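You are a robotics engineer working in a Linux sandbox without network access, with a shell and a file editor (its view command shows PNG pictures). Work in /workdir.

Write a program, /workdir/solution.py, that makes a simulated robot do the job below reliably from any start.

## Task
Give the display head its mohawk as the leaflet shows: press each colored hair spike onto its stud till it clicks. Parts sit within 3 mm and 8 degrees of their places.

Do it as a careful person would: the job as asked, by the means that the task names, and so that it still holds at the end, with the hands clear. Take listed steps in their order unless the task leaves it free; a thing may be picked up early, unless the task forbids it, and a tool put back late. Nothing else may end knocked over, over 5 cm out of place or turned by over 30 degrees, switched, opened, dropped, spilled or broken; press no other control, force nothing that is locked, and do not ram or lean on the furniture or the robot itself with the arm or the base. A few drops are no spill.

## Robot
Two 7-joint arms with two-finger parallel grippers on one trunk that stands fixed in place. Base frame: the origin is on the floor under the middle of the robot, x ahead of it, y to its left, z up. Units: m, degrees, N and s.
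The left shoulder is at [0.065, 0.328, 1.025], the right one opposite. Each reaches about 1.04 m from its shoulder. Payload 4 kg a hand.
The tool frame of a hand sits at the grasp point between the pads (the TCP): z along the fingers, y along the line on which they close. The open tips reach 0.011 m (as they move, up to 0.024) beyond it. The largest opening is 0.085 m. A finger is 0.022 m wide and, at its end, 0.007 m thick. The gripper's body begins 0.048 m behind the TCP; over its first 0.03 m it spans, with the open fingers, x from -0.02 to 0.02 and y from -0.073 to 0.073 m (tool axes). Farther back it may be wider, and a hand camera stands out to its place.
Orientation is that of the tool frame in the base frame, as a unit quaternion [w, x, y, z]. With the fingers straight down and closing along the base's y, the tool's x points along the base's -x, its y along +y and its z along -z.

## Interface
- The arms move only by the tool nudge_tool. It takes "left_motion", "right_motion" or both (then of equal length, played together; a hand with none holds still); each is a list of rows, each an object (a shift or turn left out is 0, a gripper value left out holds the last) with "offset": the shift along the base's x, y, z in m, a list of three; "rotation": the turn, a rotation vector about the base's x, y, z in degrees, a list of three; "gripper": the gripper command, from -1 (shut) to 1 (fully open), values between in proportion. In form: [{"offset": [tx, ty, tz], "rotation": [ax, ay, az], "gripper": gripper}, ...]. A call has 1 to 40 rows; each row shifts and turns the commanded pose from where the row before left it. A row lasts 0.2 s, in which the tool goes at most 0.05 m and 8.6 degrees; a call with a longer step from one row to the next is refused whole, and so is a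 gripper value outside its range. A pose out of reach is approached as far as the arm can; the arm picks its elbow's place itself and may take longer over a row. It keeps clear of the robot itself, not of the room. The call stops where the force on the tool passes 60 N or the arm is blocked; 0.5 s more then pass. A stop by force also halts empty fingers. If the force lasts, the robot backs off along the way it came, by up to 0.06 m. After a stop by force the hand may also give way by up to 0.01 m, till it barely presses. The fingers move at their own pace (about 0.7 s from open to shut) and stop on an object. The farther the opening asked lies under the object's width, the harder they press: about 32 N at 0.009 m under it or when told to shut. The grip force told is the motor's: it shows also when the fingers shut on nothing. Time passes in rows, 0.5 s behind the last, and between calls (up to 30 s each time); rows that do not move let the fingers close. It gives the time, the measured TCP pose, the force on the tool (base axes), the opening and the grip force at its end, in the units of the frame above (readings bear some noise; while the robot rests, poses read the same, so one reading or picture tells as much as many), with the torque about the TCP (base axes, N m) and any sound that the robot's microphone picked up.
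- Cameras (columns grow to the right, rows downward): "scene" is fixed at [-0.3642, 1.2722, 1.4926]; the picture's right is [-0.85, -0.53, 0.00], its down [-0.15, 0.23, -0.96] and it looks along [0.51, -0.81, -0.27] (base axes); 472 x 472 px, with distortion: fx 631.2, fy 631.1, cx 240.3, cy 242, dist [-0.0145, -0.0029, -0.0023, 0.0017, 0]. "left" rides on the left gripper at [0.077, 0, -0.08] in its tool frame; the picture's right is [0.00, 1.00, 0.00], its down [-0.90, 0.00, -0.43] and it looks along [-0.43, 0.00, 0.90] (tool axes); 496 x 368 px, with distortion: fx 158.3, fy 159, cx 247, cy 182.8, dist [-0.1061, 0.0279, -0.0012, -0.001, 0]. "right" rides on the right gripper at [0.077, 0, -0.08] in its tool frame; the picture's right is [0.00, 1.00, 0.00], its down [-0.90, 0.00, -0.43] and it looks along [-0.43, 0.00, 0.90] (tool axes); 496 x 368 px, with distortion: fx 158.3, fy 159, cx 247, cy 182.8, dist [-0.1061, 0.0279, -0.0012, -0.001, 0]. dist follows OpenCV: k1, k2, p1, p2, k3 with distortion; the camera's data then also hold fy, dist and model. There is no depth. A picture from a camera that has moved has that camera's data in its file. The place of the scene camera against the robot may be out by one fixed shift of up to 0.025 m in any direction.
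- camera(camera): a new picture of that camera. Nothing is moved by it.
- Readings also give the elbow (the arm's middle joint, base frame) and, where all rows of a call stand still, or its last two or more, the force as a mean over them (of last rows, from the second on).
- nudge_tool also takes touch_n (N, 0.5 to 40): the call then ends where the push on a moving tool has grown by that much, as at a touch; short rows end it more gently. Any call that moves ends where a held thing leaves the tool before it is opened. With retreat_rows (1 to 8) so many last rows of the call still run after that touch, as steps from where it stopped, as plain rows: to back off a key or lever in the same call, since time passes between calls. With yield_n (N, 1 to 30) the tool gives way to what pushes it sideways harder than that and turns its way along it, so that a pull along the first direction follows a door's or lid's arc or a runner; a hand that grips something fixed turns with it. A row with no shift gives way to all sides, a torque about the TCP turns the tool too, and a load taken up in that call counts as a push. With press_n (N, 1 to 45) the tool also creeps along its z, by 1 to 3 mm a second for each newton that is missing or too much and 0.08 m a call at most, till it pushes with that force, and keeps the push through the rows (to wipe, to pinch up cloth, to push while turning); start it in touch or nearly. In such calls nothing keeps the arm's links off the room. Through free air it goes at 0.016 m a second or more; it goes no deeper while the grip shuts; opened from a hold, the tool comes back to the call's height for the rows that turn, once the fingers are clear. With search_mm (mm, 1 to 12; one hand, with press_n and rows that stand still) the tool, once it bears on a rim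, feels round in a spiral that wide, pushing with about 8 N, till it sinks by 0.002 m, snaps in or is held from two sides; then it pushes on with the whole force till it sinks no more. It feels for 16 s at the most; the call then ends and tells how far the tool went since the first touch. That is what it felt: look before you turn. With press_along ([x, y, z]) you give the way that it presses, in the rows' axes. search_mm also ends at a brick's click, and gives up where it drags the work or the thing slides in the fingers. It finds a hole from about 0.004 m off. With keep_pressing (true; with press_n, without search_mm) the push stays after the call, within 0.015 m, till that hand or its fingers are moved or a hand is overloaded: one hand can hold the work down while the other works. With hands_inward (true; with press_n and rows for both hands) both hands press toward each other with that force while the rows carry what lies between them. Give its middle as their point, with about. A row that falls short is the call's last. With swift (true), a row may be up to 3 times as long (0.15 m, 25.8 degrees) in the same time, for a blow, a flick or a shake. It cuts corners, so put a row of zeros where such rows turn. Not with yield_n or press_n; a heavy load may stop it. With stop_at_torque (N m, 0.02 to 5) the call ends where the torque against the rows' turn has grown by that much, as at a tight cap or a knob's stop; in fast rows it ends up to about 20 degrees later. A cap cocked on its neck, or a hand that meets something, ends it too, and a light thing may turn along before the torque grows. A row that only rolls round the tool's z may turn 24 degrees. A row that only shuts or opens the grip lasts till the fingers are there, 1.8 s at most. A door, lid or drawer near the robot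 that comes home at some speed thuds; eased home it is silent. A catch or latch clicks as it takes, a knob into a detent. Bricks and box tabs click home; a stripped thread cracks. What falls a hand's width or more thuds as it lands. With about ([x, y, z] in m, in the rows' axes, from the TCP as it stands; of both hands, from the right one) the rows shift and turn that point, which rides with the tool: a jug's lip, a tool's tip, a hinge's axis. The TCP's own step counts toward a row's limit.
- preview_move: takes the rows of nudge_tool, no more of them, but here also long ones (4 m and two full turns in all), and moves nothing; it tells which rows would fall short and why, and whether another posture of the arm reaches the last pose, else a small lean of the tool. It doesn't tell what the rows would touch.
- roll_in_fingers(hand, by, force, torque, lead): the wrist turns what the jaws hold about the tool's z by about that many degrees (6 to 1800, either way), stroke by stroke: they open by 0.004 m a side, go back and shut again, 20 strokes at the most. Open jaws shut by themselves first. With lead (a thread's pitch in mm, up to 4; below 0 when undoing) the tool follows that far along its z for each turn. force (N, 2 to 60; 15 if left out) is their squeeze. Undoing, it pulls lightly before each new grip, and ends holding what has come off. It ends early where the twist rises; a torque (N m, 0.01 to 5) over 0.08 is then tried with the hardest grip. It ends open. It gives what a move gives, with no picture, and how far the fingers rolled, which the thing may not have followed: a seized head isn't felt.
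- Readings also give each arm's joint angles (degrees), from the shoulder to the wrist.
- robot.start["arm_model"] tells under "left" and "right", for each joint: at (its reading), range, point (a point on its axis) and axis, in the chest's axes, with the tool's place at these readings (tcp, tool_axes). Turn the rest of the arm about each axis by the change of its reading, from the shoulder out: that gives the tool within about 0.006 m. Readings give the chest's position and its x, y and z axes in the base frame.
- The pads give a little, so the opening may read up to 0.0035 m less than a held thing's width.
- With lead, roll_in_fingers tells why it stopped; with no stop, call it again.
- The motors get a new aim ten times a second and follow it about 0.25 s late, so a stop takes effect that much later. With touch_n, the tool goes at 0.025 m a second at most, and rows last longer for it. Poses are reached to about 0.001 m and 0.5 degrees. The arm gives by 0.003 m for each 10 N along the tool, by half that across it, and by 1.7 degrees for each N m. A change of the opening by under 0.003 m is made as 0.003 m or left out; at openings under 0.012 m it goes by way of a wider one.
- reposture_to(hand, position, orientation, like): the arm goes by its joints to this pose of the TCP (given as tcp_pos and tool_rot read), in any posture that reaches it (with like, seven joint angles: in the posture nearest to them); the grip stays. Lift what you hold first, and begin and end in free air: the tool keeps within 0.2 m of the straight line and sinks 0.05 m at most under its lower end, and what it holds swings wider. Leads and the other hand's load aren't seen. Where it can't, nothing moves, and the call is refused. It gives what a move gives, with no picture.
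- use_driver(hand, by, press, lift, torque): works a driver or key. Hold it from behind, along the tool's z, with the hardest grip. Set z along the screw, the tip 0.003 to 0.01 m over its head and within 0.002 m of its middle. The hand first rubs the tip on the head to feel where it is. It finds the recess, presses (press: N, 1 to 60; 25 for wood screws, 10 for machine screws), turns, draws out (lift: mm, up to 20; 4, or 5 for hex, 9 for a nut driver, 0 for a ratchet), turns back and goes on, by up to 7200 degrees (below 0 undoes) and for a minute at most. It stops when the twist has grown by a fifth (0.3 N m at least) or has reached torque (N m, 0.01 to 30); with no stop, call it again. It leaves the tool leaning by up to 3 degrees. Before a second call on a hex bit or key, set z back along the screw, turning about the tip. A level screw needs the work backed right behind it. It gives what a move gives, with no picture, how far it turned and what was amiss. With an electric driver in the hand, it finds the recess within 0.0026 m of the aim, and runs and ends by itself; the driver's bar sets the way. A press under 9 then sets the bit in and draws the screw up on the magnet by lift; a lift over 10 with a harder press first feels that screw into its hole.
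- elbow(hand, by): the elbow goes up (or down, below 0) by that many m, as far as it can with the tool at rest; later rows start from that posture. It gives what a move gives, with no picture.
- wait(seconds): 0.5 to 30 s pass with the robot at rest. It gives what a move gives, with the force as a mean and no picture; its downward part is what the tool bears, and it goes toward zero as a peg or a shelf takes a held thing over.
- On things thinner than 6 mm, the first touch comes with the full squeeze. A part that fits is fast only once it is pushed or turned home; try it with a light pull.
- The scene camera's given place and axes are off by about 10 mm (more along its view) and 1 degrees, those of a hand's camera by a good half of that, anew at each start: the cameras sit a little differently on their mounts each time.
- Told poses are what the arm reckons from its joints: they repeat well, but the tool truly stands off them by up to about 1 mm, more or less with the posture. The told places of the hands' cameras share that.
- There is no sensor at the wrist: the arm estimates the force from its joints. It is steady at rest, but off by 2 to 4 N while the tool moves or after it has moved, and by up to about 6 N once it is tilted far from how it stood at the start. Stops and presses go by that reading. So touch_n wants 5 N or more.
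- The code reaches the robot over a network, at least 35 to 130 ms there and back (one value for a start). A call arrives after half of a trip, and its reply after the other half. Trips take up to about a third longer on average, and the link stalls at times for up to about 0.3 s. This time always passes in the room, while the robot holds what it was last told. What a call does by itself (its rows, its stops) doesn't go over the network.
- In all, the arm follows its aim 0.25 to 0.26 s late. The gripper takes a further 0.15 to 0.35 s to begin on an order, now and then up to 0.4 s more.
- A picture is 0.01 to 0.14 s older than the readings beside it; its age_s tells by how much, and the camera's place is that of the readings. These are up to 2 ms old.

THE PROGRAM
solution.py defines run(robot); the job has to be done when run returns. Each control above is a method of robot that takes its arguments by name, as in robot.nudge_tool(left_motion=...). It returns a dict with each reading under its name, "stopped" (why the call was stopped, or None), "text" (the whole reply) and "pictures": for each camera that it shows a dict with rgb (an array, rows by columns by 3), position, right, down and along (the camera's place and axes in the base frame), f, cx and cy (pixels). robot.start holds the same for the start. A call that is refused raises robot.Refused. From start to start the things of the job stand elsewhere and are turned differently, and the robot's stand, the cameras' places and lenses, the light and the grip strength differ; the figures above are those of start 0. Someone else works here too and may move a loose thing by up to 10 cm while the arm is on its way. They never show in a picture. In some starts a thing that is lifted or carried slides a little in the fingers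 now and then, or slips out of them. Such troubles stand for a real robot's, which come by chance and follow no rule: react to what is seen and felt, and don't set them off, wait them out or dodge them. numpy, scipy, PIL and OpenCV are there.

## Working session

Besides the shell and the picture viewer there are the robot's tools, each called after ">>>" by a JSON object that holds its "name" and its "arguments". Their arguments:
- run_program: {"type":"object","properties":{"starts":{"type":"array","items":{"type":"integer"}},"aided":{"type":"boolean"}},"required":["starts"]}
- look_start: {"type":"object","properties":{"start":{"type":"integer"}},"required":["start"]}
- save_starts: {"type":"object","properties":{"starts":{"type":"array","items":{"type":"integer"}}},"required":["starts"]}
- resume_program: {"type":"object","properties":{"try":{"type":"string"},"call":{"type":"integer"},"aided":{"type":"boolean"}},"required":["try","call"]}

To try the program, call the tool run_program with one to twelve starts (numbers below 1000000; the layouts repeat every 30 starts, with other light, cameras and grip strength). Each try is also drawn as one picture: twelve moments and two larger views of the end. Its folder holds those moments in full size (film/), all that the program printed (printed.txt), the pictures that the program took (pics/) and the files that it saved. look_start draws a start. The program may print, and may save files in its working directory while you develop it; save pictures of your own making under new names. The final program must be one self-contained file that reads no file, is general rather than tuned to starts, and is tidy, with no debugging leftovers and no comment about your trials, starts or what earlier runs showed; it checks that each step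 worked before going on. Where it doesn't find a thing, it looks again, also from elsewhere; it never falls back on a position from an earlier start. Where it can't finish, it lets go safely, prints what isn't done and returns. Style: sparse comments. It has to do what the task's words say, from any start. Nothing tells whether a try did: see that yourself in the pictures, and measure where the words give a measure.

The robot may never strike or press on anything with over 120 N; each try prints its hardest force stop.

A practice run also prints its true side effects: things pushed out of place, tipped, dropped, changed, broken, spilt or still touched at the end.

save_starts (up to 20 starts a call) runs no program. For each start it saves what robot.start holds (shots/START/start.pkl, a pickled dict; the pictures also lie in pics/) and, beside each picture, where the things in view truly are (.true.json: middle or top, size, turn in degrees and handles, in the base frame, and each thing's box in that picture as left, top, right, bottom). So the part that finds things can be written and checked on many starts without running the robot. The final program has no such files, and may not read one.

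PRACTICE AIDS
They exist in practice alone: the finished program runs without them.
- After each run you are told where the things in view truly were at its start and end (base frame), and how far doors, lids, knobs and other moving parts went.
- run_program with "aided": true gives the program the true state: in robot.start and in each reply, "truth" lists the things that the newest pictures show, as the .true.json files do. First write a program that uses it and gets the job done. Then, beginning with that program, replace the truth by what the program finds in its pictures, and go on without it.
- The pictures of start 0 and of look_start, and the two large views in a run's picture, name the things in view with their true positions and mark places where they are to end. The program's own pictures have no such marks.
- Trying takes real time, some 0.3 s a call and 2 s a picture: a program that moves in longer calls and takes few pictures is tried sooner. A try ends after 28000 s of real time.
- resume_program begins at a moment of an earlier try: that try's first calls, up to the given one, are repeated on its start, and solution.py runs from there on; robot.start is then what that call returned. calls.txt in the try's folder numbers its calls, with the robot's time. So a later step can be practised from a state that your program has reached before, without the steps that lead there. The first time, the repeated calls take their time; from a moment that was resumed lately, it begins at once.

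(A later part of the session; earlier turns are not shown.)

View /workdir/tmp/a.png

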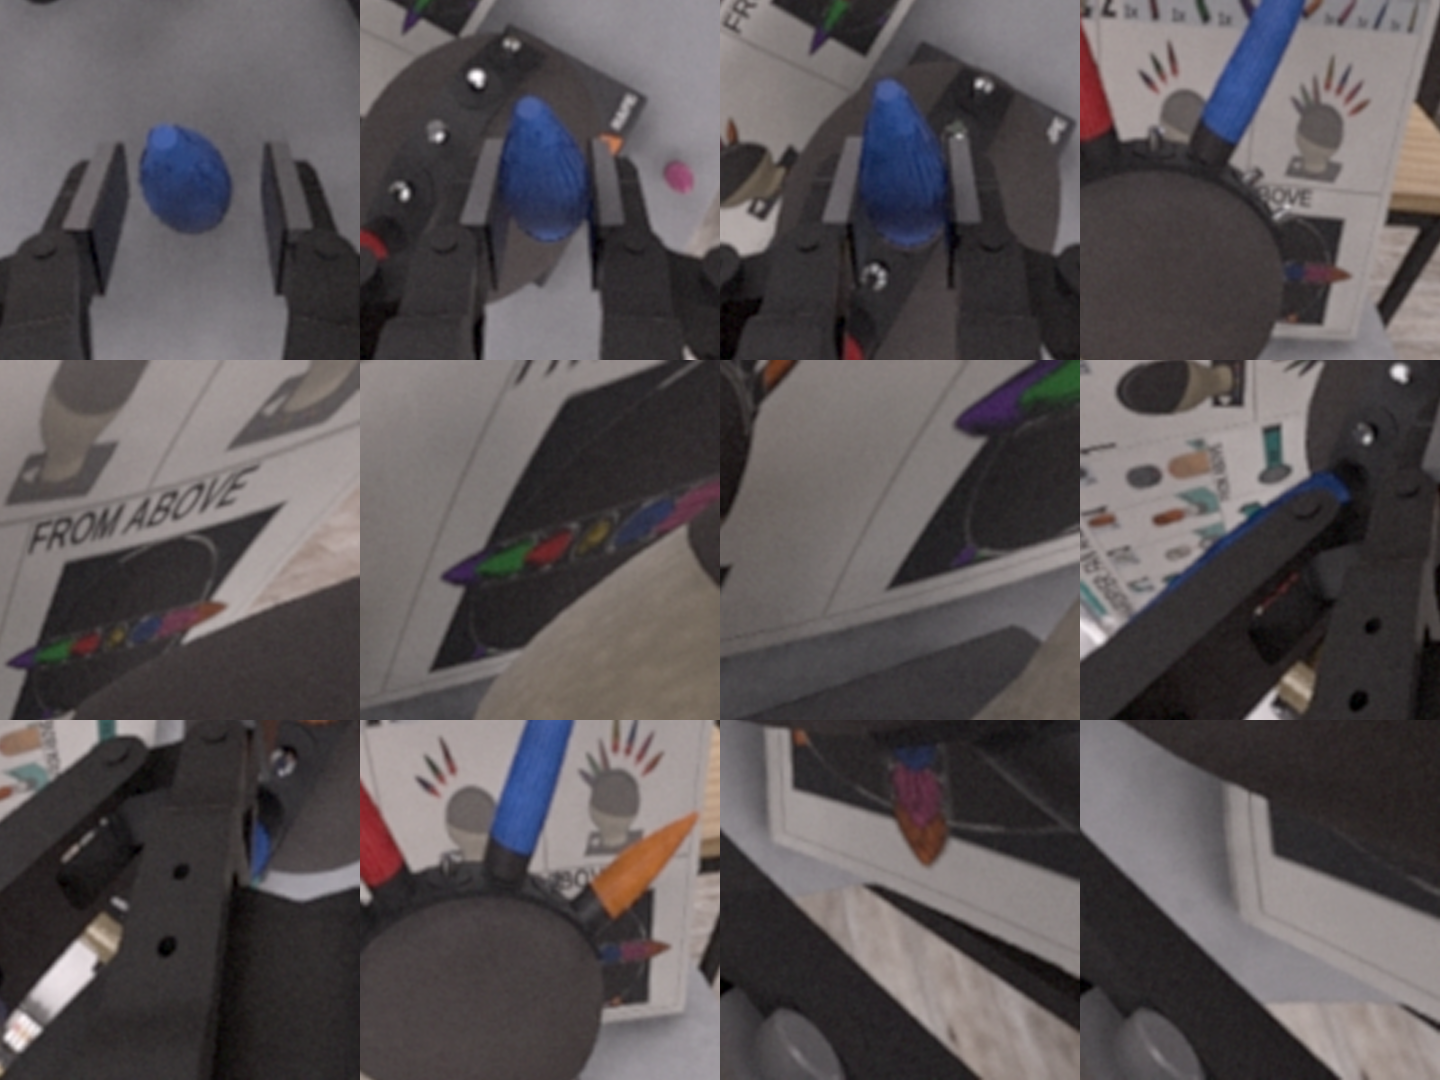

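```bash
cd /workdir && cat parts/5_eye.py parts/6_find.py; ls runs
```

```text
class Shot:
    """A hand camera's picture. Its told place is corrected by the mount, which all shots of a hand share."""

    def __init__(self, picture, hand, mount, blinds):
        self.hand, self.mount, self.blinds = hand, mount, blinds
        self.rgb = np.ascontiguousarray(picture["rgb"])
        self.told_eye = np.array(picture["position"], float)
        self.told_rot = Rot.from_matrix(np.array([picture[k] for k in ("right", "down", "along")]).T).as_matrix()
        self.lens = np.array([[picture["f"], 0, picture["cx"]], [0, picture["fy"], picture["cy"]], [0, 0, 1]])
        self.dist = np.array(picture["dist"], float)

    @property
    def eye(self):
        return self.told_eye + self.told_rot @ self.mount[:3]

    @property
    def rot(self):
        return self.told_rot @ cv2.Rodrigues(self.mount[3:])[0]

    def project(self, X):
        X = (X - self.eye) @ self.rot
        x, y = np.moveaxis(np.clip(X[..., :2] / np.maximum(X[..., 2:], 1e-3), -3, 3), -1, 0)
        k1, k2, p1, p2, k3 = self.dist
        r = x * x + y * y
        gain = 1 + r * (k1 + r * (k2 + r * k3))
        bent = [x * gain + 2 * p1 * x * y + p2 * (r + 2 * x * x), y * gain + p1 * (r + 2 * y * y) + 2 * p2 * x * y]
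        return np.stack(bent, -1) * np.diag(self.lens)[:2] + self.lens[:2, 2]

    def bearings(self, pixels):
        flat = cv2.undistortPointsIter(np.reshape(pixels, (-1, 1, 2)).astype(float), self.lens, self.dist,
                                       None, None, (3, 40, 1e-9))
        return unit(np.c_[flat[:, 0], np.ones(len(flat))])

    def pixel_size(self, X):
        return norm(X - self.eye) / self.lens[0, 0]

    def sees(self, X, balls=NOTHING):
        """Which points lie in the picture, behind neither the fingers nor these balls."""
        pixels = self.project(X)
        seen = ((pixels > 3) & (pixels < np.array(self.rgb.shape[1::-1]) - 4)).all(-1)
        balls = np.r_[self.blinds, balls]
        sight, centres = X[seen] - self.eye, balls[:, :3] - self.eye
        along = unit(sight) @ centres.T
        covered = (along > np.sqrt(np.maximum(norm(centres) ** 2 - balls[:, 3] ** 2, 0))) & (along < norm(sight)[:, None])
        seen[seen] = ~covered.any(1)
        return seen

    def paints(self):
        return likeness(self.rgb)

    def features(self):
        sift = cv2.SIFT_create(nfeatures=900, contrastThreshold=0.02, enable_precise_upscale=True)
        points, looks = sift.detectAndCompute(cv2.cvtColor(self.rgb, cv2.COLOR_RGB2GRAY), None)
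        if len(points) < 2:
            return np.zeros((0, 3)), np.zeros((0, 128))
        bearings = self.bearings([point.pt for point in points])
        keep = self.sees(self.eye + bearings @ self.rot.T) & [point.size < 12 for point in points]
        return bearings[keep], np.sqrt(looks / looks.sum(1, keepdims=True))[keep]


def sample(image, pixels):
    flat = np.reshape(pixels, (-1, 2)).T[::-1]
    layers = [ndimage.map_coordinates(layer, flat, float, 1, "nearest") for layer in np.atleast_3d(image).transpose(2, 0, 1)]
    return np.stack(layers, -1).reshape(pixels.shape[:-1] + image.shape[2:])


def likeness(rgb):
    """For each spike's colour, how like it the pixels are, from 0 to 1."""
    hue, saturation, value = np.moveaxis(cv2.cvtColor(np.float32(rgb) / 255, cv2.COLOR_RGB2HSV), -1, 0)
    lit = np.clip(value / 0.06 - 1, 0, 1)
    return {colour: lit * np.clip(4 * saturation / SATURATION[colour] - 1.8, 0, 1)
            * np.clip(2.4 - np.abs((hue - HUE[colour] + 180) % 360 - 180) / 7, 0, 1) for colour in COLOURS}


def common_features(a, b):
    (bearings_a, looks_a), (bearings_b, looks_b) = a.features, b.features
    if min(len(looks_a), len(looks_b)) < 2 or norm(a.told_eye - b.told_eye) < 0.02:
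        return np.zeros((0, 6))
    unlike = np.maximum(1 - looks_a @ looks_b.T, 0)
    best, (first, second) = unlike.argmin(1), np.partition(unlike, 1, 1)[:, :2].T
    good = (first < 0.6 * second) & (unlike.argmin(0)[best] == np.arange(len(best)))
    return np.c_[bearings_a[good], bearings_b[best[good]]]


class Ties:
    """Features that one hand's pictures have in common."""

    def __init__(self, shots):
        self.shots = shots
        ties = np.concatenate([np.c_[found, np.tile(pair, (len(found), 1))]
                               for pair in itertools.combinations(range(len(shots)), 2)
                               for found in [common_features(*(shots[i] for i in pair))]])
        self.bearings, self.pairs = ties[:, :6].reshape(-1, 2, 3), ties[:, 6:].astype(int)

    def rays(self):
        eyes, rots = np.array([s.eye for s in self.shots]), np.array([s.rot for s in self.shots])
        rays = (rots[self.pairs] @ self.bearings[..., None])[..., 0]
        return eyes[self.pairs[:, 0]], eyes[self.pairs[:, 1]] - eyes[self.pairs[:, 0]], rays[:, 0], rays[:, 1]

    def misses(self):
        """By how many pixels the two rays of each tie miss each other."""
        _, base, a, b = self.rays()
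        across_a, across_b = np.cross(base, a), np.cross(base, b)
        return self.shots[0].lens[0, 0] * (across_a * b).sum(1) / np.hypot(norm(across_a), norm(across_b))

    def points(self):
        eye, base, a, b = self.rays()
        cos = (a * b).sum(1)
        depth = (base * (a - cos[:, None] * b)).sum(1) / np.maximum(1 - cos * cos, 1e-9)
        return (eye + depth[:, None] * a)[(np.abs(self.misses()) < 0.6) & (cos < 0.985) & (depth > 0.1)]

    def calibrate(self):
        """Set the mount so that the rays meet; tells for how many they do."""
        mount = self.shots[0].mount
        _, pair, counts = np.unique(self.pairs, axis=0, return_inverse=True, return_counts=True)
        weights = 1 / np.sqrt(1 + counts[pair.ravel()] / 5)

        def errors(guess, scale):
            mount[:] = guess
            misses = self.misses() / scale
            return np.r_[weights * np.sign(misses) * np.sqrt(np.log1p(misses ** 2)), guess / 0.012]

        for scale in (1.5, 0.3):
            mount[:] = optimize.least_squares(errors, mount.copy(), x_scale=0.005, args=[scale]).x
        return (np.abs(self.misses()) < 0.5).sum()


KEY_MIDDLES = np.array([(KEY_BASE + (KEY_TIP - KEY_BASE) / 3, KEY_PITCH * (3 - i), PLINTH[2]) for i in range(7)])


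def table_grid(cell):
    x, y = np.meshgrid(np.arange(0.35, 1.05, cell), np.arange(-0.65, 0.65, cell), indexing="ij")
    return np.stack([x, y, np.full(x.shape, TABLE)], -1)


def key_marks(x, y):
    """The key's seven triangles and its two words."""
    half = 0.45 * KEY_PITCH * (KEY_TIP - x) / (KEY_TIP - KEY_BASE)
    triangles = [(x > KEY_BASE) & (np.abs(y - middle) < half) for middle in KEY_MIDDLES[:, 1]]
    return np.array(triangles + [(np.abs(x + 0.061) < 0.004) & (np.abs(y - at) < 0.016) for at in (0.078, -0.078)], float)


def guess_head(shot):
    """Where the key's colours follow each other best, at the height of the plinth."""
    cell = 0.0025
    grid = table_grid(cell)
    X = grid + PLINTH[2] * UP
    pixels = shot.project(X).astype(np.float32)
    maps = [cv2.blur(cv2.remap(shot.paints[colour], pixels, None, cv2.INTER_LINEAR), (3, 3)) for colour in COLOURS]
    guesses = []
    for yaw in np.radians(np.arange(-90, 91, 3)):
        steps = np.round(KEY_MIDDLES @ turn(UP, yaw).T / cell).astype(int)
        score = sum(np.roll(layer, -step[:2], (0, 1)) for layer, step in zip(maps, steps))
        guesses.append((score.max(), *grid.reshape(-1, 3)[score.argmax()], yaw))
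    return Head(max(guesses)[1:])


def fit_key(shot, head, balls=NOTHING):
    """The head as this picture shows its key, starting from a guess, or None."""
    x, y = np.meshgrid(np.arange(-0.0744, -0.044, 0.00025), np.arange(-0.09475, 0.095, 0.00025), indexing="ij")
    marks = key_marks(x, y)
    local = np.stack([x, y, np.full(x.shape, PLINTH[2])], -1)[2::5, 2::5]
    pivot, grain = KEY_MIDDLES[3], shot.pixel_size(head.place(KEY_MIDDLES[3]))
    for blur in (max(0.002, grain), 0.7 * grain):
        seen = shot.sees(head.place(local), np.r_[balls, head.balls()])
        layers = ndimage.gaussian_filter(marks, (0, blur / 0.00025, blur / 0.00025), mode="constant")[:, 2::5, 2::5]
        shown = layers[:, seen].sum(1) > 0.6 * layers.sum((1, 2))
        if shown[:7].sum() < 5:
            return None
        basis = np.c_[layers[:, seen].T, np.ones(seen.sum()), local[seen, 1]]
        solver = np.linalg.pinv(basis, 1e-4)

        def moved(step):
            yaw = head.pose[3] + step[2] / 0.05
            return Head([*head.place(pivot) + [*step[:2], 0] - turn(UP, yaw) @ pivot, yaw])

        def errors(step):
            rgb = sample(shot.rgb, shot.project(moved(step).place(local[seen])))
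            return (rgb - basis @ (solver @ rgb)).ravel() / rgb.std(0).mean()

        fit = optimize.least_squares(errors, np.zeros(3), x_scale=0.001, max_nfev=12, xtol=1e-3)
        head = moved(fit.x)
    paints = likeness(sample(shot.rgb, shot.project(head.place(KEY_MIDDLES)))[None])
    right = sum(shown[i] and paints[colour][0, i] > 0.05 for i, colour in enumerate(COLOURS))
    head.info = right, shown[:7].sum(), np.mean(fit.fun ** 2)  # DEV
    return head if right >= 4 and np.mean(fit.fun ** 2) < 0.25 else None


def spike_surface(colour, foot, axis):
    heights = np.linspace(COLLAR, LENGTH[colour], 12)[:, None]
    ring = turn(axis, np.radians(np.arange(0, 360, 15))) @ unit(np.cross(axis, np.eye(3)[np.abs(axis).argmin()]))
    return (foot + (heights * axis)[:, None] + spike_radius(colour, heights)[:, None] * ring).reshape(-1, 3)


def outline(shot, surface, balls):
    """The visible points on a convex body's outline, and their outward directions in the picture."""
    corners = surface[cv2.convexHull(shot.project(surface).astype(np.float32), returnPoints=False).ravel()]
    corners = np.r_[corners, corners[:1]]
    way = np.r_[0, np.cumsum(norm(np.diff(shot.project(corners), axis=0)))]
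    stops = np.linspace(0, way[-1], int(np.clip(way[-1] / 1.5, 12, 240)), endpoint=False)
    X = np.stack([np.interp(stops, way, values) for values in corners.T], 1)
    pixels = shot.project(X)
    normals = unit(np.roll(pixels, -1, 0) - np.roll(pixels, 1, 0))[:, ::-1] * [1, -1]
    seen = shot.sees(X, balls)
    return X[seen], normals[seen]


def edges(shot, X, normals, reach, steepness):
    """Where along each normal the picture changes most steeply, in pixels, and whether that is a clear edge."""
    steps = np.arange(-reach - 2, reach + 2.1, 0.5)
    slopes = steepness(shot, shot.project(X)[:, None] + steps[:, None] * normals[:, None])
    best = 4 + slopes[:, 4:-4].argmax(1)
    before, peak, after = (slopes[np.arange(len(X)), best + i] for i in (-1, 0, 1))
    clear = (peak > 1) & (peak >= np.maximum(before, after))
    return steps[best] + 0.25 * (after - before) / np.maximum(2 * peak - before - after, 1e-6), clear


def fit_outline(shots, surface, pivot, slack, steepness, balls, reaches, usable=None):
    """The shift and turn, within about slack, that lay a body's outline on edges; and the share of it that fits."""
    motion, share, count = np.zeros(7), 0, 0

    def move(X, motion):
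        return pivot + motion[:3] + (X - pivot) @ cv2.Rodrigues(motion[3:6])[0].T

    for reach in reaches:
        found, count = [], 0
        for shot in shots:
            X, normals = outline(shot, move(surface, motion), balls)
            if usable:
                X, normals = X[usable(X)], normals[usable(X)]
            offsets, clear = edges(shot, X, normals, reach, steepness)
            aims = (shot.project(X) * normals).sum(1) + offsets
            X = pivot + (X - pivot - motion[:3]) @ cv2.Rodrigues(motion[3:6])[0]
            found.append((shot, X[clear], normals[clear], aims[clear]))
            count += len(X)

        def errors(guess):
            misses = [(shot.project(move(X, guess)) * normals).sum(1) + guess[6] - aims for shot, X, normals, aims in found]
            return np.concatenate(misses + [guess / scale])

        scale = np.r_[slack, 0.3]
        fit = optimize.least_squares(errors, motion, loss="soft_l1", f_scale=0.4, x_scale=scale, max_nfev=15)
        motion, share = fit.x, (np.abs(fit.fun[:-7]) < 1).sum() / max(count, 1)
    return motion[:3], cv2.Rodrigues(motion[3:6])[0], share, count


def fit_spike(shots, colour, foot, axis, slack, balls):
    paint = cv2.cvtColor(np.float32([[[HUE[colour], 1, 1]]]), cv2.COLOR_HSV2RGB)[0, 0]

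    def steepness(shot, pixels):
        chroma = sample(shot.rgb, pixels) @ unit(paint - paint.mean())
        inside = np.roll(sample(shot.paints[colour], pixels), 3, 1)
        return -ndimage.gaussian_filter1d(chroma, 1, order=1, mode="nearest") / 1.5 * (inside > 0.2)

    middle, surface = foot + 0.035 * axis, spike_surface(colour, foot, axis)
    shift, rot, share, count = fit_outline(shots, surface, middle, slack, steepness, balls, (5, 3, 2))
    return middle + shift - 0.035 * rot @ axis, rot @ axis, share, count


def fit_cap(shot, head, balls):
    """The head, shifted so that its dark cap fits the picture, and how many points of its outline agree."""
    def steepness(shot, pixels):
        grey = sample(shot.rgb, pixels).mean(-1)
        return ndimage.gaussian_filter1d(grey, 1, order=1, mode="nearest") / 2.5

    angles = np.radians(np.arange(0, 360, 3))
    around, up = np.meshgrid(angles, np.radians(np.arange(-87, 88, 3)))
    surface = SKULL * np.stack([np.cos(up) * np.cos(around), np.cos(up) * np.sin(around), np.sin(up)], -1).reshape(-1, 3)

    strip = np.array([[*(foot - 0.004 * axis), 0.019] for foot, axis in map(head.seat, COLOURS)])

    def on_cap(X):
        """Outline points of the cap itself, with neither the studs' strip, a spike nor the plinth behind them."""
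        _, y, z = (head.local(X) - SKULL_Z * UP).T
        behind = shot.eye + (X - shot.eye) * (shot.eye[2] - TABLE) / np.maximum(shot.eye[2] - X[:, 2:], 0.01)
        on_plinth = (np.abs(head.local(behind)[:, :2]) < PLINTH[:2] + 0.015).all(1)
        return (z > 0.3 * y - 0.008) & ~on_plinth & shot.sees(behind, np.r_[balls + [0, 0, 0, 0.003], strip])

    slack = [0.003, 0.003, 0.0003, 1e-4, 1e-4, 1e-4]
    shift, _, share, count = fit_outline([shot], head.place(surface + SKULL_Z * UP), head.place(SKULL_Z * UP),
                                         slack, steepness, balls, (3, 2), on_cap)
    return Head(head.pose + [*shift, 0]), share, count


def agreement(shot, colour, feet, axes, balls):
    """How well a picture shows the spike in each of these poses, up to 1, and what share of it is in view."""
    heights = COLLAR + (LENGTH[colour] - COLLAR) * np.array([0.1, 0.3, 0.5, 0.7])
    X = feet[:, None] + heights[:, None] * axes[:, None]
    side = unit(np.cross(axes[:, None], X - shot.eye))
    radius = spike_radius(colour, heights)
    inner, outer = (sum(sample(shot.paints[colour], shot.project(X + sign * way[..., None] * side)) for sign in (1, -1)) / 2
                    for way in (0.45 * radius, radius + 0.003 + 1.5 * shot.pixel_size(X)))
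    seen = shot.sees(X, balls)
    return ((inner - outer) * seen).sum(1) / np.maximum(seen.sum(1), 1), seen.mean(1)


def resting_poses(shot, colour, head):
    """Upright and lying poses that would explain the patches of this colour."""
    _, _, stats, middles = cv2.connectedComponentsWithStats(np.uint8(shot.paints[colour] > 0.5))
    rays = shot.bearings(middles) @ shot.rot.T
    headings = np.radians(np.arange(0, 360, 15))
    lying = unit(np.c_[np.cos(headings), np.sin(headings), np.full(len(headings), -0.07)])
    middle = COLLAR + 0.36 * (LENGTH[colour] - COLLAR)
    poses = [np.zeros((0, 2, 3))]
    for ray, area in zip(rays[1:], stats[1:, cv2.CC_STAT_AREA]):
        for axes, height, floor in ((UP[None], middle, 0), (lying, 0.0104, 0), (lying, 0.0104, PLINTH[2])):
            X = shot.eye + ray * (shot.eye[2] - TABLE - floor - height) / max(-ray[2], 1e-3)
            on_plinth = (np.abs(head.local(X)[:2]) < PLINTH[:2]).all()
            if 2e-4 < area * shot.pixel_size(X) ** 2 < 1e-2 and norm(X - head.origin) < 0.6 and on_plinth == (floor > 0):
                poses.append(np.stack([X - middle * axes, axes], 1))
    return np.concatenate(poses)


def resting_slack(axis):
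    return [0.005, 0.005, 1e-4, 1e-4, 1e-4, 1e-4] if upright(axis) else [0.005, 0.005, 0.0007, 0.03, 0.03, 0.15]


def beliefs(shots, colour, poses, balls):
    """For each pose, how far the pictures bear it out, the later ones counting more; and what each one says."""
    belief, evidence = np.zeros(len(poses)), []
    for shot in shots:
        score, seen = agreement(shot, colour, poses[:, 0], poses[:, 1], balls)
        belief += 0.4 * seen * (score - belief)
        evidence.append(score * seen)
    return belief, np.transpose(evidence)


def find_spike(shots, colour, head, balls):
    """Foot and axis of a loose spike as several pictures agree on it; None also while it might stand or lie."""
    poses = np.concatenate([resting_poses(shot, colour, head) for shot in shots])
    belief, evidence = beliefs(shots, colour, poses, balls)
    best = {True: (0, None), False: (0, None)}
    for standing in best:
        for i in [i for i in belief.argsort()[::-1] if upright(poses[i, 1]) == standing and belief[i] > 0.3][:4]:
            showing = [shot for shot, score in zip(shots, evidence[i]) if score > 0.25][-5:]
            *pose, share, _ = fit_spike(showing, colour, *poses[i], resting_slack(poses[i, 1]), balls)
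            support = beliefs(shots, colour, np.array([pose]), balls)[0][0]
            if min(share, support) > 0.5 and share + support > best[standing][0]:
                best[standing] = share + support, tuple(pose)
    global INFO; INFO = np.round([best[True][0], best[False][0]], 2)  # DEV
    lead = best[True][0] - best[False][0]
    return best[lead > 0][1] if abs(lead) > 0.12 else None
002_start1
004_start12
005_start12
006_start12
007_start12
008_start12
009_start12
010_start12
011_start12
012_start26
013_start0
013_start12
014_start19
014_start2
014_start26
014_start28
014_start5
014_start9
015_start9
016_start19
016_start2
016_start26
016_start28
016_start7
016_start9
017_start3
017_start4
017_start6
017_start8
018_start10
018_start11
019_start13
019_start14
019_start15
019_start16
019_start17
019_start18
019_start20
019_start21
019_start22
019_start23
```

```bash
cd /workdir && cat parts/0_top.py parts/2_world.py parts/3_plan.py
```

```text
"""Press the seven hair spikes onto the display head's studs, in the steps of the leaflet."""
import collections
import functools
import itertools

import cv2
import numpy as np
from scipy import ndimage, optimize
from scipy.sparse import csgraph
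from scipy.spatial import ConvexHull, distance
from scipy.spatial.transform import Rotation as Rot

UP = np.array([0.0, 0.0, 1.0])
SIDE = {"left": 1, "right": -1}
OTHER = {"left": "right", "right": "left"}
CAMERA = np.array([0.077, 0.0, -0.08])
NOTHING = np.zeros((0, 4))

# The leaflet: the colours from brow to nape, and its two steps with spikes.
COLOURS = ("purple", "green", "red", "yellow", "blue", "pink", "orange")
STEPS = (COLOURS[:3], COLOURS[3:])
LENGTH = dict(zip(COLOURS, (0.070, 0.082, 0.092, 0.096, 0.092, 0.082, 0.070)))
COLLAR = 0.010
HUE = dict(zip(COLOURS, (268, 124, 358, 50, 223, 331, 23)))
SATURATION = dict(zip(COLOURS, (0.68, 0.64, 0.80, 0.86, 0.76, 0.60, 0.85)))

# The head's frame: origin under its middle, x away from the colour key, y to the brow.
TABLE = 0.74
PLINTH = np.array([0.075, 0.100, 0.0163])
SKULL = np.array([0.074, 0.090, 0.090])
SKULL_Z = 0.1283
SEAT_RADIUS = 0.0945
STUD_PITCH = np.radians(17)
KEY_BASE, KEY_TIP, KEY_PITCH = -0.0712, -0.0482, 0.016


def unit(v):
    v = np.asarray(v, float)
    return v / np.maximum(np.linalg.norm(v, axis=-1, keepdims=True), 1e-12)


def norm(v):
    return np.linalg.norm(v, axis=-1)


def spike_radius(colour, height):
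    part = (np.asarray(height) - COLLAR) / (LENGTH[colour] - COLLAR)
    return np.interp(part, [0, 0.12, 0.25, 0.37, 0.49, 0.61, 0.73, 0.85, 1],
                     [0.0116, 0.0117, 0.0114, 0.0108, 0.0099, 0.0085, 0.0066, 0.0044, 0.0015])


def tool_frame(axis, back, lean):
    """The tool leaning from axis towards back by lean degrees, closing across both, camera on top."""
    back = unit(back - axis * np.sum(back * axis, -1, keepdims=True))
    c, s = np.cos(np.radians(lean))[..., None], np.sin(np.radians(lean))[..., None]
    x, z = s * axis - c * back, -c * axis - s * back
    return np.stack([x, np.cross(z, x), z], -1)


def grip_pose(grasp, foot, axis, back):
    """A grasp is the tool's lean, the height at which it crosses the spike, and the TCP's way to there."""
    lean, height, ahead = np.transpose(grasp)
    R = tool_frame(axis, back, lean)
    return foot + height[..., None] * axis - ahead[..., None] * R[..., 2], R


def held_pose(grasp):
    """Foot and axis of a spike in the tool frame."""
    lean, height, ahead = np.transpose(grasp)
    axis = np.stack([np.sin(np.radians(lean)), 0 * lean, -np.cos(np.radians(lean))], -1)
    return ahead[..., None] * UP - height[..., None] * axis, axis
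def hand_balls(opening):
    """The gripper, its camera and the wrist as balls (x, y, z, radius) in the tool frame."""
    y = 500 * opening
    tip = np.sqrt(57.5 ** 2 - (y - 5.5) ** 2) - 33
    half = [(x, y + 3.5, tip - z, 4.5) for x in (-7.5, 0, 7.5) for z in (3.5, 11, 18, 26, 34)]
    half += [(x, y + 9, tip - z, 4.5) for x in (-3, 3) for z in (10, 17, 24, 31)]
    half += [(-7, y + 7, tip - 43, 10), (7, y + 7, tip - 43, 10), (0, y + 20, tip - 46, 12)]
    for t in (0.25, 0.5, 0.75):
        half += [(x, y + 7 + t * (6 - y), tip - 44 - t * (33 + tip), 11) for x in (-11, 11)]
    for t in (0.1, 0.4, 0.7, 1):
        half.append((0, y + 26 + t * (32 - 0.9 * y), tip - 50 - 42 * t, 13))
    half += [(0, 16, -70, 25), (0, 38, -82, 17), (-42, 8, -97, 23), (-42, 8, -115, 23), (52, 28, -152, 29)]
    middle = [(0, 0, z, r) for z, r in ((-105, 45), (-135, 45), (-170, 46), (-205, 46), (-240, 48),
                                        (-275, 54), (-310, 62))]
    middle += [(83, 0, -100, 29), (52, 0, -112, 19), (52, 0, -152, 29)]
    return np.array(half + [(x, -y, z, r) for x, y, z, r in half] + middle) / 1000


def spike_balls(colour, foot, axis):
    heights = np.linspace(0.008, LENGTH[colour] - 0.002, 9)
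    return np.c_[foot + heights[:, None] * axis, spike_radius(colour, heights) + 0.001]


def carry(balls, p, R):
    return p[:, None] + balls[:, :3] @ R.transpose(0, 2, 1)


def link_balls(points):
    """Forearm and upper arm, from the joints' points."""
    t = np.array([0.25, 0.5, 0.75, 1.0])[:, None]
    wrist, elbow, shoulder = points[:, 5:6], points[:, 3:4], points[:, 1:2]
    return np.concatenate([wrist + t * (elbow - wrist), elbow + t[:2] * (shoulder - elbow)], 1), np.full(6, 0.06)


def box_distance(X, middle, half):
    d = np.abs(X - middle) - half
    return norm(np.maximum(d, 0)) + np.minimum(d.max(-1), 0)


def spike_distance(X, colour, foot, axis):
    height = (X - foot) @ axis
    inside = np.clip(height, 0, LENGTH[colour])
    aside = norm(X - foot - height[..., None] * axis) - spike_radius(colour, inside)
    return np.where(height == inside, aside, np.hypot(np.maximum(aside, 0), height - inside))


def trunk_distance(X):
    mirrored = np.stack([X[..., 0], np.abs(X[..., 1]), X[..., 2]], -1)
    return np.min([box_distance(X, [-0.07, 0, 1.1], [0.04, 0.04, 0.5]),
                   box_distance(X, [-0.02, 0, 1.51], [0.08, 0.12, 0.08]),
                   box_distance(X, [0.05, 0, 0.70], [0.14, 0.49, 0.06]),
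                   box_distance(mirrored, [0.06, 0.33, 0.85], [0.03, 0.03, 0.12]) - 0.03], 0)


class Head:
    def __init__(self, pose):
        self.pose = np.array(pose, float)
        self.origin, self.rot = self.pose[:3], turn(UP, self.pose[3])

    def place(self, X):
        return self.origin + np.asarray(X) @ self.rot.T

    def local(self, X):
        return (X - self.origin) @ self.rot

    def seat(self, colour):
        angle = (3 - COLOURS.index(colour)) * STUD_PITCH
        axis = self.rot @ [0, np.sin(angle), np.cos(angle)]
        return self.origin + SKULL_Z * UP + SEAT_RADIUS * axis, axis

    def corners(self):
        return self.place([PLINTH * (x, y, 0) for x in (1, -1) for y in (1, -1)])

    def apart(self, other):
        return max(norm(self.seat(colour)[0] - other.seat(colour)[0]) for colour in COLOURS)

    def balls(self):
        angles = np.radians(np.arange(0, 360, 45))
        skull = [(0, 0.017 * np.cos(a), SKULL_Z + 0.017 * np.sin(a), 0.077) for a in angles]
        balls = np.array(skull + [(0, y, 0.03, 0.04) for y in (-0.006, 0.006)])
        return np.c_[self.place(balls[:, :3]), balls[:, 3]]

    def distance(self, X):
        X = self.local(X)
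        size = SKULL + 0.004
        d = X - SKULL_Z * UP
        r = np.maximum(norm(d / size), 1e-6)
        skull = r * (r - 1) / np.maximum(norm(d / size ** 2), 1e-6)
        neck = np.maximum(norm(X[..., :2]) - 0.036, d[..., 2])
        return np.min([skull, neck, box_distance(X, PLINTH[2] / 2 * UP, PLINTH * [1, 1, 0.5])], 0)


class Clutter:
    """Distance to whatever else may stand on the table, from a map of heights."""
    CORNER, CELL, SHAPE = np.array([0.2, -0.9, TABLE]), 0.01, (110, 180, 60)

    def __init__(self, heights):
        filled = np.arange(self.SHAPE[2]) * self.CELL < heights[..., None]
        filled[-1, :, 0] = True
        self.field = (ndimage.distance_transform_edt(~filled) - ndimage.distance_transform_edt(filled)) * self.CELL

    @classmethod
    def cells(cls):
        return cls.CORNER + np.stack([*np.indices(cls.SHAPE[:2]), np.zeros(cls.SHAPE[:2])], -1) * cls.CELL

    def distance(self, X):
        index = np.moveaxis((X - self.CORNER) / self.CELL, -1, 0)
        return ndimage.map_coordinates(self.field, index, order=1, mode="nearest") - self.CELL / 2


def outside(points, X):
    """How far X lies outside the points' convex outline on the table."""
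    sides = ConvexHull(points[:, :2]).equations
    return (X[..., :2] @ sides[:, :2].T + sides[:, 2]).max(-1)


class World:
    """What is known of the table. Until the head is found, all over it is taken as filled."""

    def __init__(self):
        self.head = None
        self.lost, self.loose, self.placed = set(COLOURS), {}, set()
        self.workspace = self.sights = np.zeros((0, 3))
        self.clutter = Clutter(np.where(Clutter.cells()[..., 0] > 0.4, 0.27, 0))

    def spikes(self):
        return {**self.loose, **{colour: self.head.seat(colour) for colour in self.placed}}

    def balls(self, without=None):
        return np.concatenate([NOTHING] + [spike_balls(colour, *pose) for colour, pose in self.spikes().items()
                                           if colour != without])

    def fixed_distance(self, X):
        d = np.minimum(X[..., 2] - TABLE, self.clutter.distance(X))
        return np.minimum(d, self.head.distance(X)) if self.head else d

    def distance(self, X):
        return np.min([self.fixed_distance(X)] + [spike_distance(X, colour, *pose)
                                                  for colour, pose in self.spikes().items()], 0)

    def lose(self, colour):
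        self.lost.add(colour)
        self.loose.pop(colour, None)
        self.placed.discard(colour)
        self.fence()

    def leaflet(self, cells):
        """The heights of the leaflet leaning behind the head, as far as it is sighted, and the other sights."""
        X, cells = self.head.local(self.sights), self.head.local(cells)
        behind = (X[:, 0] > 0.04) & (np.abs(X[:, 1]) < 0.25)
        trios = X[behind][np.random.default_rng(0).integers(behind.sum(), size=(100, 3))] if behind.sum() > 50 else []
        terms = np.c_[X[:, :2], np.ones(len(X))]
        planes = [np.linalg.lstsq(np.c_[trio[:, :2], np.ones(3)], trio[:, 2], None)[0] for trio in trios]
        on = max((behind & (np.abs(terms @ plane - X[:, 2]) < 0.008) for plane in planes), key=sum, default=behind)
        if on.sum() <= 50:
            return np.inf, self.sights
        plane = np.linalg.lstsq(terms[on], X[on, 2], None)[0]
        sighted = (cells[..., 1] > X[on, 1].min()) & (cells[..., 1] < X[on, 1].max()) & (cells[..., 0] > 0)
        apart = ~behind | (np.abs(terms @ plane - X[:, 2]) > 0.03)
        return np.where(sighted, cells[..., :2] @ plane[:2] + plane[2] + 0.008, np.inf), self.sights[apart]

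    def fence(self):
        """Take the room as filled at the sighted things, beyond the job's parts, and wherever a lost spike may be."""
        cells = Clutter.cells()
        margins = np.array([(x, side * y, 0) for x, y in ((0.025, 0.09), (-0.5, 0.45)) for side in (1, -1)])
        parts = np.r_[self.workspace, self.head.corners()]
        beyond = outside((parts[:, None] + margins @ self.head.rot.T).reshape(-1, 3), cells)
        for colour, pose in self.loose.items():
            beyond = np.minimum(beyond, spike_distance(cells, colour, *pose) - 0.04)
        leaflet, sights = self.leaflet(cells)
        heights = np.where(np.isfinite(leaflet), leaflet, 2 * beyond)
        heights = np.clip(heights, 0.1 * bool(self.lost) * (cells[..., 0] > 0.4), 0.28)
        for point in sights:
            near = norm(cells[..., :2] - point[:2]) < 0.015
            heights[near] = np.maximum(heights[near], point[2] - TABLE)
        self.clutter = Clutter(heights)


def grasp_set(leans, heights, aheads):
    return np.array(list(itertools.product(leans, heights, aheads)))


def pad_span(lean, ahead):
    """From where to where the pads cover a held spike's axis, counted from where the tool's z crosses it."""
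    c, s = np.cos(np.radians(lean)), np.maximum(np.abs(np.sin(np.radians(lean))), 0.1)
    end = np.minimum((PAD_TIP - ahead) / np.abs(c), PAD_HALF / s)
    return np.where(c > 0, -end, -PAD_HALF / s), np.where(c > 0, PAD_HALF / s, end)


def lying_set(leans, heights, depths):
    """Grasps with the pads at these heights of a lying spike, their lowest corner that deep under its axis."""
    lean, height, depth = grasp_set(leans, heights, depths).T
    ahead = PAD_TIP - (depth - PAD_HALF * np.abs(np.cos(np.radians(lean)))) / np.sin(np.radians(lean))
    return np.c_[lean, height - np.mean(pad_span(lean, ahead), 0), ahead]


def below_taper(colour, grasps):
    """Gripped higher than this, a spike squeezes out of the pads."""
    return np.minimum(grasps, [np.inf, 0.57 * LENGTH[colour], np.inf])


PAD_TIP, PAD_HALF = 0.024, 0.011
PRESSING = grasp_set((25, 35, 45, 55, 65), (0.024, 0.031, 0.038, 0.046), [0.012])
STANDING = grasp_set((-35, -20, 0, 15, 30, 45, 60, 72), (0.024, 0.034, 0.048), [0.016])
RAISING = lying_set((24, 34, 46, 58, 68), (0.026, 0.036), (0.0045, 0.007))
LYING = np.r_[RAISING, lying_set((80, 94, 110, 125, 140, 155, 165), (0.014, 0.030), (0.0035, 0.0065))]
HOVER, GAP, RETREAT, SPRING = 0.11, 0.015, 0.085, 0.035
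ELBOW_ROOM = 0.13

# A way to take a spike also tells where it can rest if it does not go onto the head.
Way = collections.namedtuple("Way", "hand grasp back q opening lift place rest push")


def upright(axis):
    return axis[2] > 0.9


def fit_for_pressing(colour, grasp):
    return ((grasp > [18, 0.02, 0.002]) & (grasp < [70, 0.73 * LENGTH[colour], 0.018])).all()


def grasp_cost(grasps):
    """Best is a moderate lean, with the pads deep on the spike's thick part."""
    lean, height, ahead = grasps.T
    return np.minimum(((lean - 42) / 35) ** 2, 1.5) + 45 * np.abs(height - 0.024) + 200 * np.clip(ahead - 0.02, 0, 0.006)


def standoff(head, axis):
    return 0.04 * axis - 0.06 * head.rot[:, 0]


class Ways:
    """Every grasp, side and posture in which a hand can visit a spike's place on the table, or its seat.

    In a tight place the hand opens less and comes along its fingers. For a push it stays shut.
    """

    def __init__(self, planner, hand, colour, grasps, place=None, tight=False, push=None):
        world, arm = planner.world, planner.arms[hand]
        self.hand, self.grasps, self.place, self.push = hand, grasps, place, push
        foot, axis = place or world.head.seat(colour)
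        first = UP if abs(axis[2]) < 0.5 else world.head.rot[:, 0]
        backs = turn(axis, np.radians(np.arange(0, 360, 10))) @ first
        grasp, back = np.indices((len(grasps), len(backs))).reshape(2, -1)
        p, R = grip_pose(grasps[grasp], foot, axis, backs[back])
        lift = HOVER * unit(0.3 * UP - tight * R[:, :, 2])
        if place:
            path = [p + part * lift for part in (1, 0.7, 0.45, 0.2, 0)]
            self.opening, self.scale = 0.031 if tight else 0.040, 0.008
            if push is not None:
                path, self.opening = path + [p + part * push for part in (0.25, 0.5, 0.75, 1)], 0
            stops = path[::2]
        else:
            entry, over, out = p + standoff(world.head, axis), p + GAP * axis, p - RETREAT * R[:, :, 2]
            path = [entry, (entry + 2 * over) / 3, over, p, 0.8 * p + 0.2 * out, (p + out) / 2, out]
            stops, self.opening, self.scale = [entry, over, p - SPRING * axis, out], 0.028, 0.003
        balls = hand_balls(self.opening)
        radius = np.tile(balls[:, 3] + (balls[:, 2] < -0.03) * (0.002 if tight else 0.008), len(path))
        X = np.concatenate([carry(balls, stop, R) for stop in path], 1)
        room = dislike((world.fixed_distance(X) - radius).min(1), self.scale) + tight
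        palm = balls[balls[:, 2] < -0.045] if push is None else balls
< truncated lines 333-342 >
... other in COLOURS}))
        self.pose, self.q, cost = arm.postures(stops[0][free], R[free])
        which, q = free[self.pose], self.q
        for stop in stops:
            last, (q, miss) = q, arm.track(q, stop[which], R[which])
            cost += 0.4 * arm.strain(q) + 0.3 * norm(q - last) ** 2 + np.where(miss < 2e-3, 0, np.inf)
            cost += 0.5 * dislike(planner.link_gap(hand, q) - 0.015, 0.02)
        self.grasp, self.back, self.lift = grasp[which], backs[back[which]], lift[which]
        self.base = cost + room[which]
        for failed in planner.failures[colour]:
            if failed.hand == hand and bool(failed.place) == bool(place):
                self.base += 2 * (self.back @ failed.back > 0.9)

    def cost(self, placed):
        gaps = [gap for other, gap in self.seat_gaps.items() if other in placed]
        gaps += [gap for other, gap in self.loose_gaps.items() if other not in placed]
        return self.base + sum(2 * dislike(gap[self.pose], self.scale) for gap in gaps)

    def least(self, placed):
        least = np.full(len(self.grasps), np.inf)
        np.minimum.at(least, self.grasp, self.cost(placed))
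        return least

    def exist(self, placed):
        return np.isfinite(self.cost(placed)).any()

    def way(self, i, rest=None):
        return Way(self.hand, self.grasps[self.grasp[i]], self.back[i], self.q[i], self.opening, self.lift[i],
                   self.place, rest or self.place, self.push)


def carry_cost(a, b):
    """Between postures, with a load; it is not carried through the straight wrist gladly."""
    return 0.15 * norm(a - b) + 1.5 * (a[..., 5] * b[..., 5] < 0.02)


class Planner:
    def __init__(self, start, world):
        self.world = world
        self.arms = {hand: Arm(start, hand) for hand in SIDE}
        self.parked, self.failures = {}, {colour: [] for colour in COLOURS}
        self.random = np.random.default_rng(0)
        for hand, side in SIDE.items():
            _, q, cost = self.arms[hand].postures(np.array([[0.40, 0.56 * side, 1.12]]), tool_frame(UP, [-1, 0, 0], 0)[None])
            self.parked[hand] = q[cost.argmin()]

    def arm_balls(self, hand, q):
        p, R, points, _ = self.arms[hand].forward(q[None])
        balls = hand_balls(0.085)
        balls = balls[balls[:, 3] > 0.012]
        links, radius = link_balls(points)
        return np.r_[carry(balls, p, R)[0], links[0], points[0, 1:2]], np.r_[balls[:, 3] + 0.02, radius, 0.13]

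    def link_gap(self, hand, q):
        X, radius = link_balls(self.arms[hand].forward(q)[2])
        return (np.minimum(self.world.distance(X), trunk_distance(X)) - radius).min(1)

    def gap(self, hand, q, balls, other):
        """The least distance of arm, hand and load to the things, the trunk and the other arm."""
        p, R, points, _ = self.arms[hand].forward(q)
        links, link_radius = link_balls(points)
        X, radius = np.concatenate([carry(balls, p, R), links], 1), np.r_[balls[:, 3], link_radius]
        gap = np.minimum(self.world.distance(X), trunk_distance(X) - 0.02) - radius
        big = radius > 0.012
        centres, sizes = self.arm_balls(OTHER[hand], other)
        to_other = norm(X[:, big, None] - centres) - radius[big, None] - sizes - 0.02
        to_shoulder = norm(X[:, :len(balls)] - self.arms[hand].shoulder) - balls[:, 3] - 0.09
        return np.min([gap.min(1), to_other.min((1, 2)), to_shoulder.min(1)], 0)

    def route(self, hand, start, goal, balls, other, loaded):
        """Postures, a short hop apart, that lead clear of everything from start to goal."""
        arm, random = self.arms[hand], self.random
        nodes = np.array([start, goal])
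        gaps, line = self.gap(hand, nodes, balls, other), arm.forward(nodes)[0]
        need = min(0.02, gaps.min() - 0.004)

        @functools.cache
        def free(i, j):
            between = np.linspace(nodes[i], nodes[j], 4 + int(hop[i, j] / 0.04 + way[i, j] / 0.012))
            return hop[i, j] < 0.9 and self.gap(hand, between, balls, other).min() > need

        for spread in (0.15, 0.3, 0.5, 0.7, 1.0):
            t, wild = random.uniform(size=(400, 1)), spread * random.uniform(size=(400, 1))
            q = start + t * (goal - start) + wild * random.normal(size=(400, 7))
            p = line[0] + t * (line[1] - line[0]) + 0.25 * wild * random.normal(size=(400, 3))
            p[:, 2] += random.uniform(0, 0.12 + 0.2 * spread, 400)
            q[80:] = arm.track(q, p, arm.forward(q)[1], 5)[0][80:]
            q = q[arm.margin(q) > 0.05]
            if loaded and start[5] * goal[5] > 0 and spread < 0.7:
                q = q[q[:, 5] * np.sign(goal[5]) > 0.25]
            gap = self.gap(hand, q, balls, other)
            nodes, gaps = np.r_[nodes, q[gap > need]], np.r_[gaps, gap[gap > need]]
            p = arm.forward(nodes)[0]
            hop, way = distance.cdist(nodes, nodes, "chebyshev"), distance.cdist(p, p)
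            daring = np.maximum(way + 0.05 * hop - 1.5 * (gaps[:, None] + gaps), 0)
            cost = (0.1 + distance.cdist(nodes, nodes) + 8 * way + 30 * daring) * (hop < 0.9)
            for _ in range(60):
                before = csgraph.dijkstra(cost, indices=1, return_predecessors=True)[1]
                if before[0] < 0:
                    break
                path = [0]
                while path[-1] != 1:
                    path.append(before[path[-1]])
                blocked = [(i, j) for i, j in zip(path, path[1:]) if not free(i, j)]
                if not blocked:
                    short = [0]
                    while short[-1] != 1:
                        rest = path[path.index(short[-1]) + 1:]
                        short.append(next(j for j in rest[::-1] if j == rest[0] or (
                            way[short[-1], j] < 0.25 and free(short[-1], j))))
                    return nodes[short[1:]]
                for i, j in blocked:
                    cost[i, j] = cost[j, i] = 0
        return None

    def viewpoint(self, hand, target, view, balls, now):
        """A free posture in which the hand's camera sees the target, above the fingers, from about there."""
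        azimuth, elevation, reach, roll = view
        jitter = self.random.normal(size=(60, 4)) * np.linspace(0, 1, 60)[:, None]
        a, e, r = np.radians([azimuth * SIDE[hand], elevation, roll * SIDE[hand]] + jitter[:, :3] * [25, 15, 35]).T
        a -= self.world.head.pose[3] if self.world.head else 0
        along = np.c_[np.cos(a) * np.cos(e), -np.sin(a) * np.cos(e), -np.sin(e)]
        eye = target - along * (reach * np.exp(0.2 * jitter[:, 3:]))
        right = unit(np.cross(along, UP))
        R = np.stack([-np.cross(along, right), right, along], 2) @ turn(UP, r) @ turn([0, 1, 0], np.radians(10))
        which, q, cost = self.arms[hand].postures(eye - R @ CAMERA, R)
        cost += 0.6 * norm(jitter[which]) ** 2 + 0.5 * carry_cost(q, now)
        q, cost = q[cost.argsort()[:200]], np.sort(cost)[:200]
        cost += dislike(self.gap(hand, q, balls, self.parked[OTHER[hand]]) - 0.025, 0.02)
        return q[cost.argmin()] if np.isfinite(cost).any() else None

    def best_pick(self, pairs, now):
        """Of pairs of ways to take a spike and to put it, the cheapest way to take it that has a sequel."""
        best = np.inf, None
        for pick, drop in pairs:
            take = pick.cost(self.world.placed) + grasp_cost(pick.grasps)[pick.grasp] + 0.03 * norm(pick.q - now[pick.hand])
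            put = drop.cost(self.world.placed)
            for grasp in range(len(pick.grasps)):
                i = np.flatnonzero(np.isfinite(take) & (pick.grasp == grasp))
                j = np.flatnonzero(np.isfinite(put) & (drop.grasp == grasp))
                cost = take[i, None] + put[j] + carry_cost(pick.q[i, None], drop.q[j])
                if cost.size and cost.min() < best[0]:
                    best = cost.min(), pick.way(i[cost.min(1).argmin()], drop.place)
        return best[1]

    def best_way(self, choices, now):
        costs = [ways.cost(self.world.placed) + carry_cost(now[ways.hand], ways.q) for ways in choices]
        found = [(cost.min(), i) for i, cost in enumerate(costs) if np.isfinite(cost).any()]
        return choices[min(found)[1]].way(costs[min(found)[1]].argmin()) if found else None

    def roomy_places(self, colour, axis, count):
        """The roomiest places for a spike, within the part of the table that the job's parts have stood on."""
        world = self.world
        cells = Clutter.cells()[::2, ::2].reshape(-1, 3)
        cells = cells[outside(np.r_[world.workspace, world.head.corners()], cells) < 0.025]
        feet = cells if upright(axis) else cells + 0.0104 * UP - 0.035 * axis
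        X = feet[:, None] + spike_balls(colour, np.zeros(3), axis)[:, :3]
        room = np.min([world.head.distance(X), world.clutter.distance(X)]
                      + [spike_distance(X, other, *pose) for other, pose in world.spikes().items()
                         if other != colour or upright(pose[1])], 0).min(1)
        places = []
        while len(places) < count and room.max() > 0.024:
            places.append((feet[room.argmax()], axis))
            room[norm(feet - places[-1][0]) < 0.07] = 0
        return places

    def standing_places(self, colour):
        return self.roomy_places(colour, UP, 6)

    def lying_places(self, colour):
        """Places to lay a spike so that it can be stood up from there."""
        axes = turn(UP, self.world.head.pose[3] + np.radians(np.arange(-90, 91, 30))) @ unit([-1, 0, -0.07])
        return [place for axis in axes for place in self.roomy_places(colour, axis, 3)
                if any(Ways(self, hand, colour, RAISING[-8::2], place).exist(self.world.placed) for hand in SIDE)]

    def relay(self, colour, now, shunned=np.inf):
        """A way to take a spike that cannot go onto the head as it is, and to set it down better."""
        place = self.world.loose[colour]
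        plans = [(RAISING, self.standing_places), (LYING, self.lying_places)]
        if upright(place[1]):
            plans = [(below_taper(colour, STANDING), self.standing_places)]
        for grasps, places in plans:
            picks = [Ways(self, hand, colour, grasps, place, tight) for hand in SIDE for tight in (False, True)]
            grasps = grasps[np.isfinite([pick.least(self.world.placed) for pick in picks]).any(0)]
            if len(grasps):
                spots = [spot for spot in places(colour) if norm(spot[0] - shunned) > ELBOW_ROOM]
                picks, drops = ([Ways(self, hand, colour, grasps, spot, tight) for hand in SIDE for spot in some
                                 for tight in (False, True)] for some in ([place], spots))
                way = self.best_pick([(pick, drop) for pick in picks for drop in drops if pick.hand == drop.hand], now)
                if way:
                    return way
        return None

    def shove(self, colour, now):
        """A way to push a spike that lies by the head lengthwise, until it is clear of it."""
        world = self.world
        foot, axis = place = world.loose[colour]
        body = spike_balls(colour, foot, axis)
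        if upright(axis) or world.head.distance(body[2, :3]) > 0.028:
            return None
        wall = world.head.rot @ unit(np.round(axis @ world.head.rot / 1.4))
        ends, choices = ((1, -0.024), (-1, LENGTH[colour] + 0.024)), []
        for (sign, end), heading in itertools.product(ends, (unit(axis * [1, 1, 0]), wall)):
            pushes = np.arange(0, 0.2, 0.01)[:, None] * sign * heading
            pushes = pushes[:np.argmax(world.head.distance(body[2, :3] + pushes) > 0.032) + 1]
            X = body[:, :3] + pushes[:, None]
            gaps = [spike_distance(X, other, *pose) for other, pose in world.loose.items() if other != colour]
            if len(pushes) > 1 and (np.min(gaps + [world.fixed_distance(X)], 0) - body[:, 3]).min() > -0.005:
                grasps = lying_set((25, 40, 60, 80, 100, 120, 140, 155), [end], (-0.002, 0.002))
                choices += [Ways(self, hand, colour, grasps, place, tight, pushes[-1] + 0.015 * sign * heading)
                            for hand in SIDE for tight in (False, True)]
        return self.best_way(choices, now)

    def make_room(self, colour, now):
        """The nearest neighbour of a spike that can be moved away from it, and how."""
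        foot, axis = self.world.loose[colour]
        middle = foot + 0.03 * axis
        gaps = {other: norm(pose[0] - middle) for other, pose in self.world.loose.items() if other != colour}
        for other in sorted(gaps, key=gaps.get):
            way = gaps[other] < ELBOW_ROOM - 0.01 and self.relay(other, now, middle)
            if way:
                return other, way
        return None, None

    def next_pick(self, todo, now):
        """Which spike to take next, so that the others of this step can still follow, and how."""
        world = self.world
        grasps = {colour: below_taper(colour, PRESSING) for colour in todo}
        seats = {(colour, hand): Ways(self, hand, colour, grasps[colour]) for colour in todo for hand in SIDE}
        direct = {colour: [(Ways(self, hand, colour, grasps[colour], world.loose[colour], tight), seats[colour, hand])
                           for hand in SIDE for tight in (False, True) if upright(world.loose[colour][1])]
                  for colour in todo}

        @functools.cache
        def price(colour, placed):
            costs = [pick.least(placed) + seat.least(placed) + grasp_cost(pick.grasps) for pick, seat in direct[colour]]
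            return np.min(costs + [np.minimum(seats[colour, hand].least(placed) + 10, 100) for hand in SIDE])

        def total(order):
            return sum(price(colour, frozenset(world.placed.union(order[:i]))) for i, colour in enumerate(order))

        order = min(itertools.permutations(todo), key=total)
        print('   order', order, [round(float(price(c, frozenset(world.placed.union(order[:i])))), 2) for i, c in enumerate(order)])  # DEV
        for colour in order:
            way = self.best_pick(direct[colour], now) or self.relay(colour, now)
            if way:
                return colour, way
        way = self.shove(order[0], now)
        return (order[0], way) if way else self.make_room(order[0], now)

    def seat_way(self, load, now):
        return (fit_for_pressing(load.colour, load.grasp)
                and self.best_way([Ways(self, load.hand, load.colour, load.grasp[None])], now))

    def rest_way(self, load, now):
        """A way to set a held spike down: where it was meant to rest, else upright, lying, or where it was picked."""
        def best(spots):
            return self.best_way([Ways(self, load.hand, load.colour, load.grasp[None], spot, tight)
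                                   for spot in spots for tight in (False, True)], now)

        return (best([load.pick.rest]) or best(self.standing_places(load.colour))
                or best(self.lying_places(load.colour)) or best([load.pick.place]))
```

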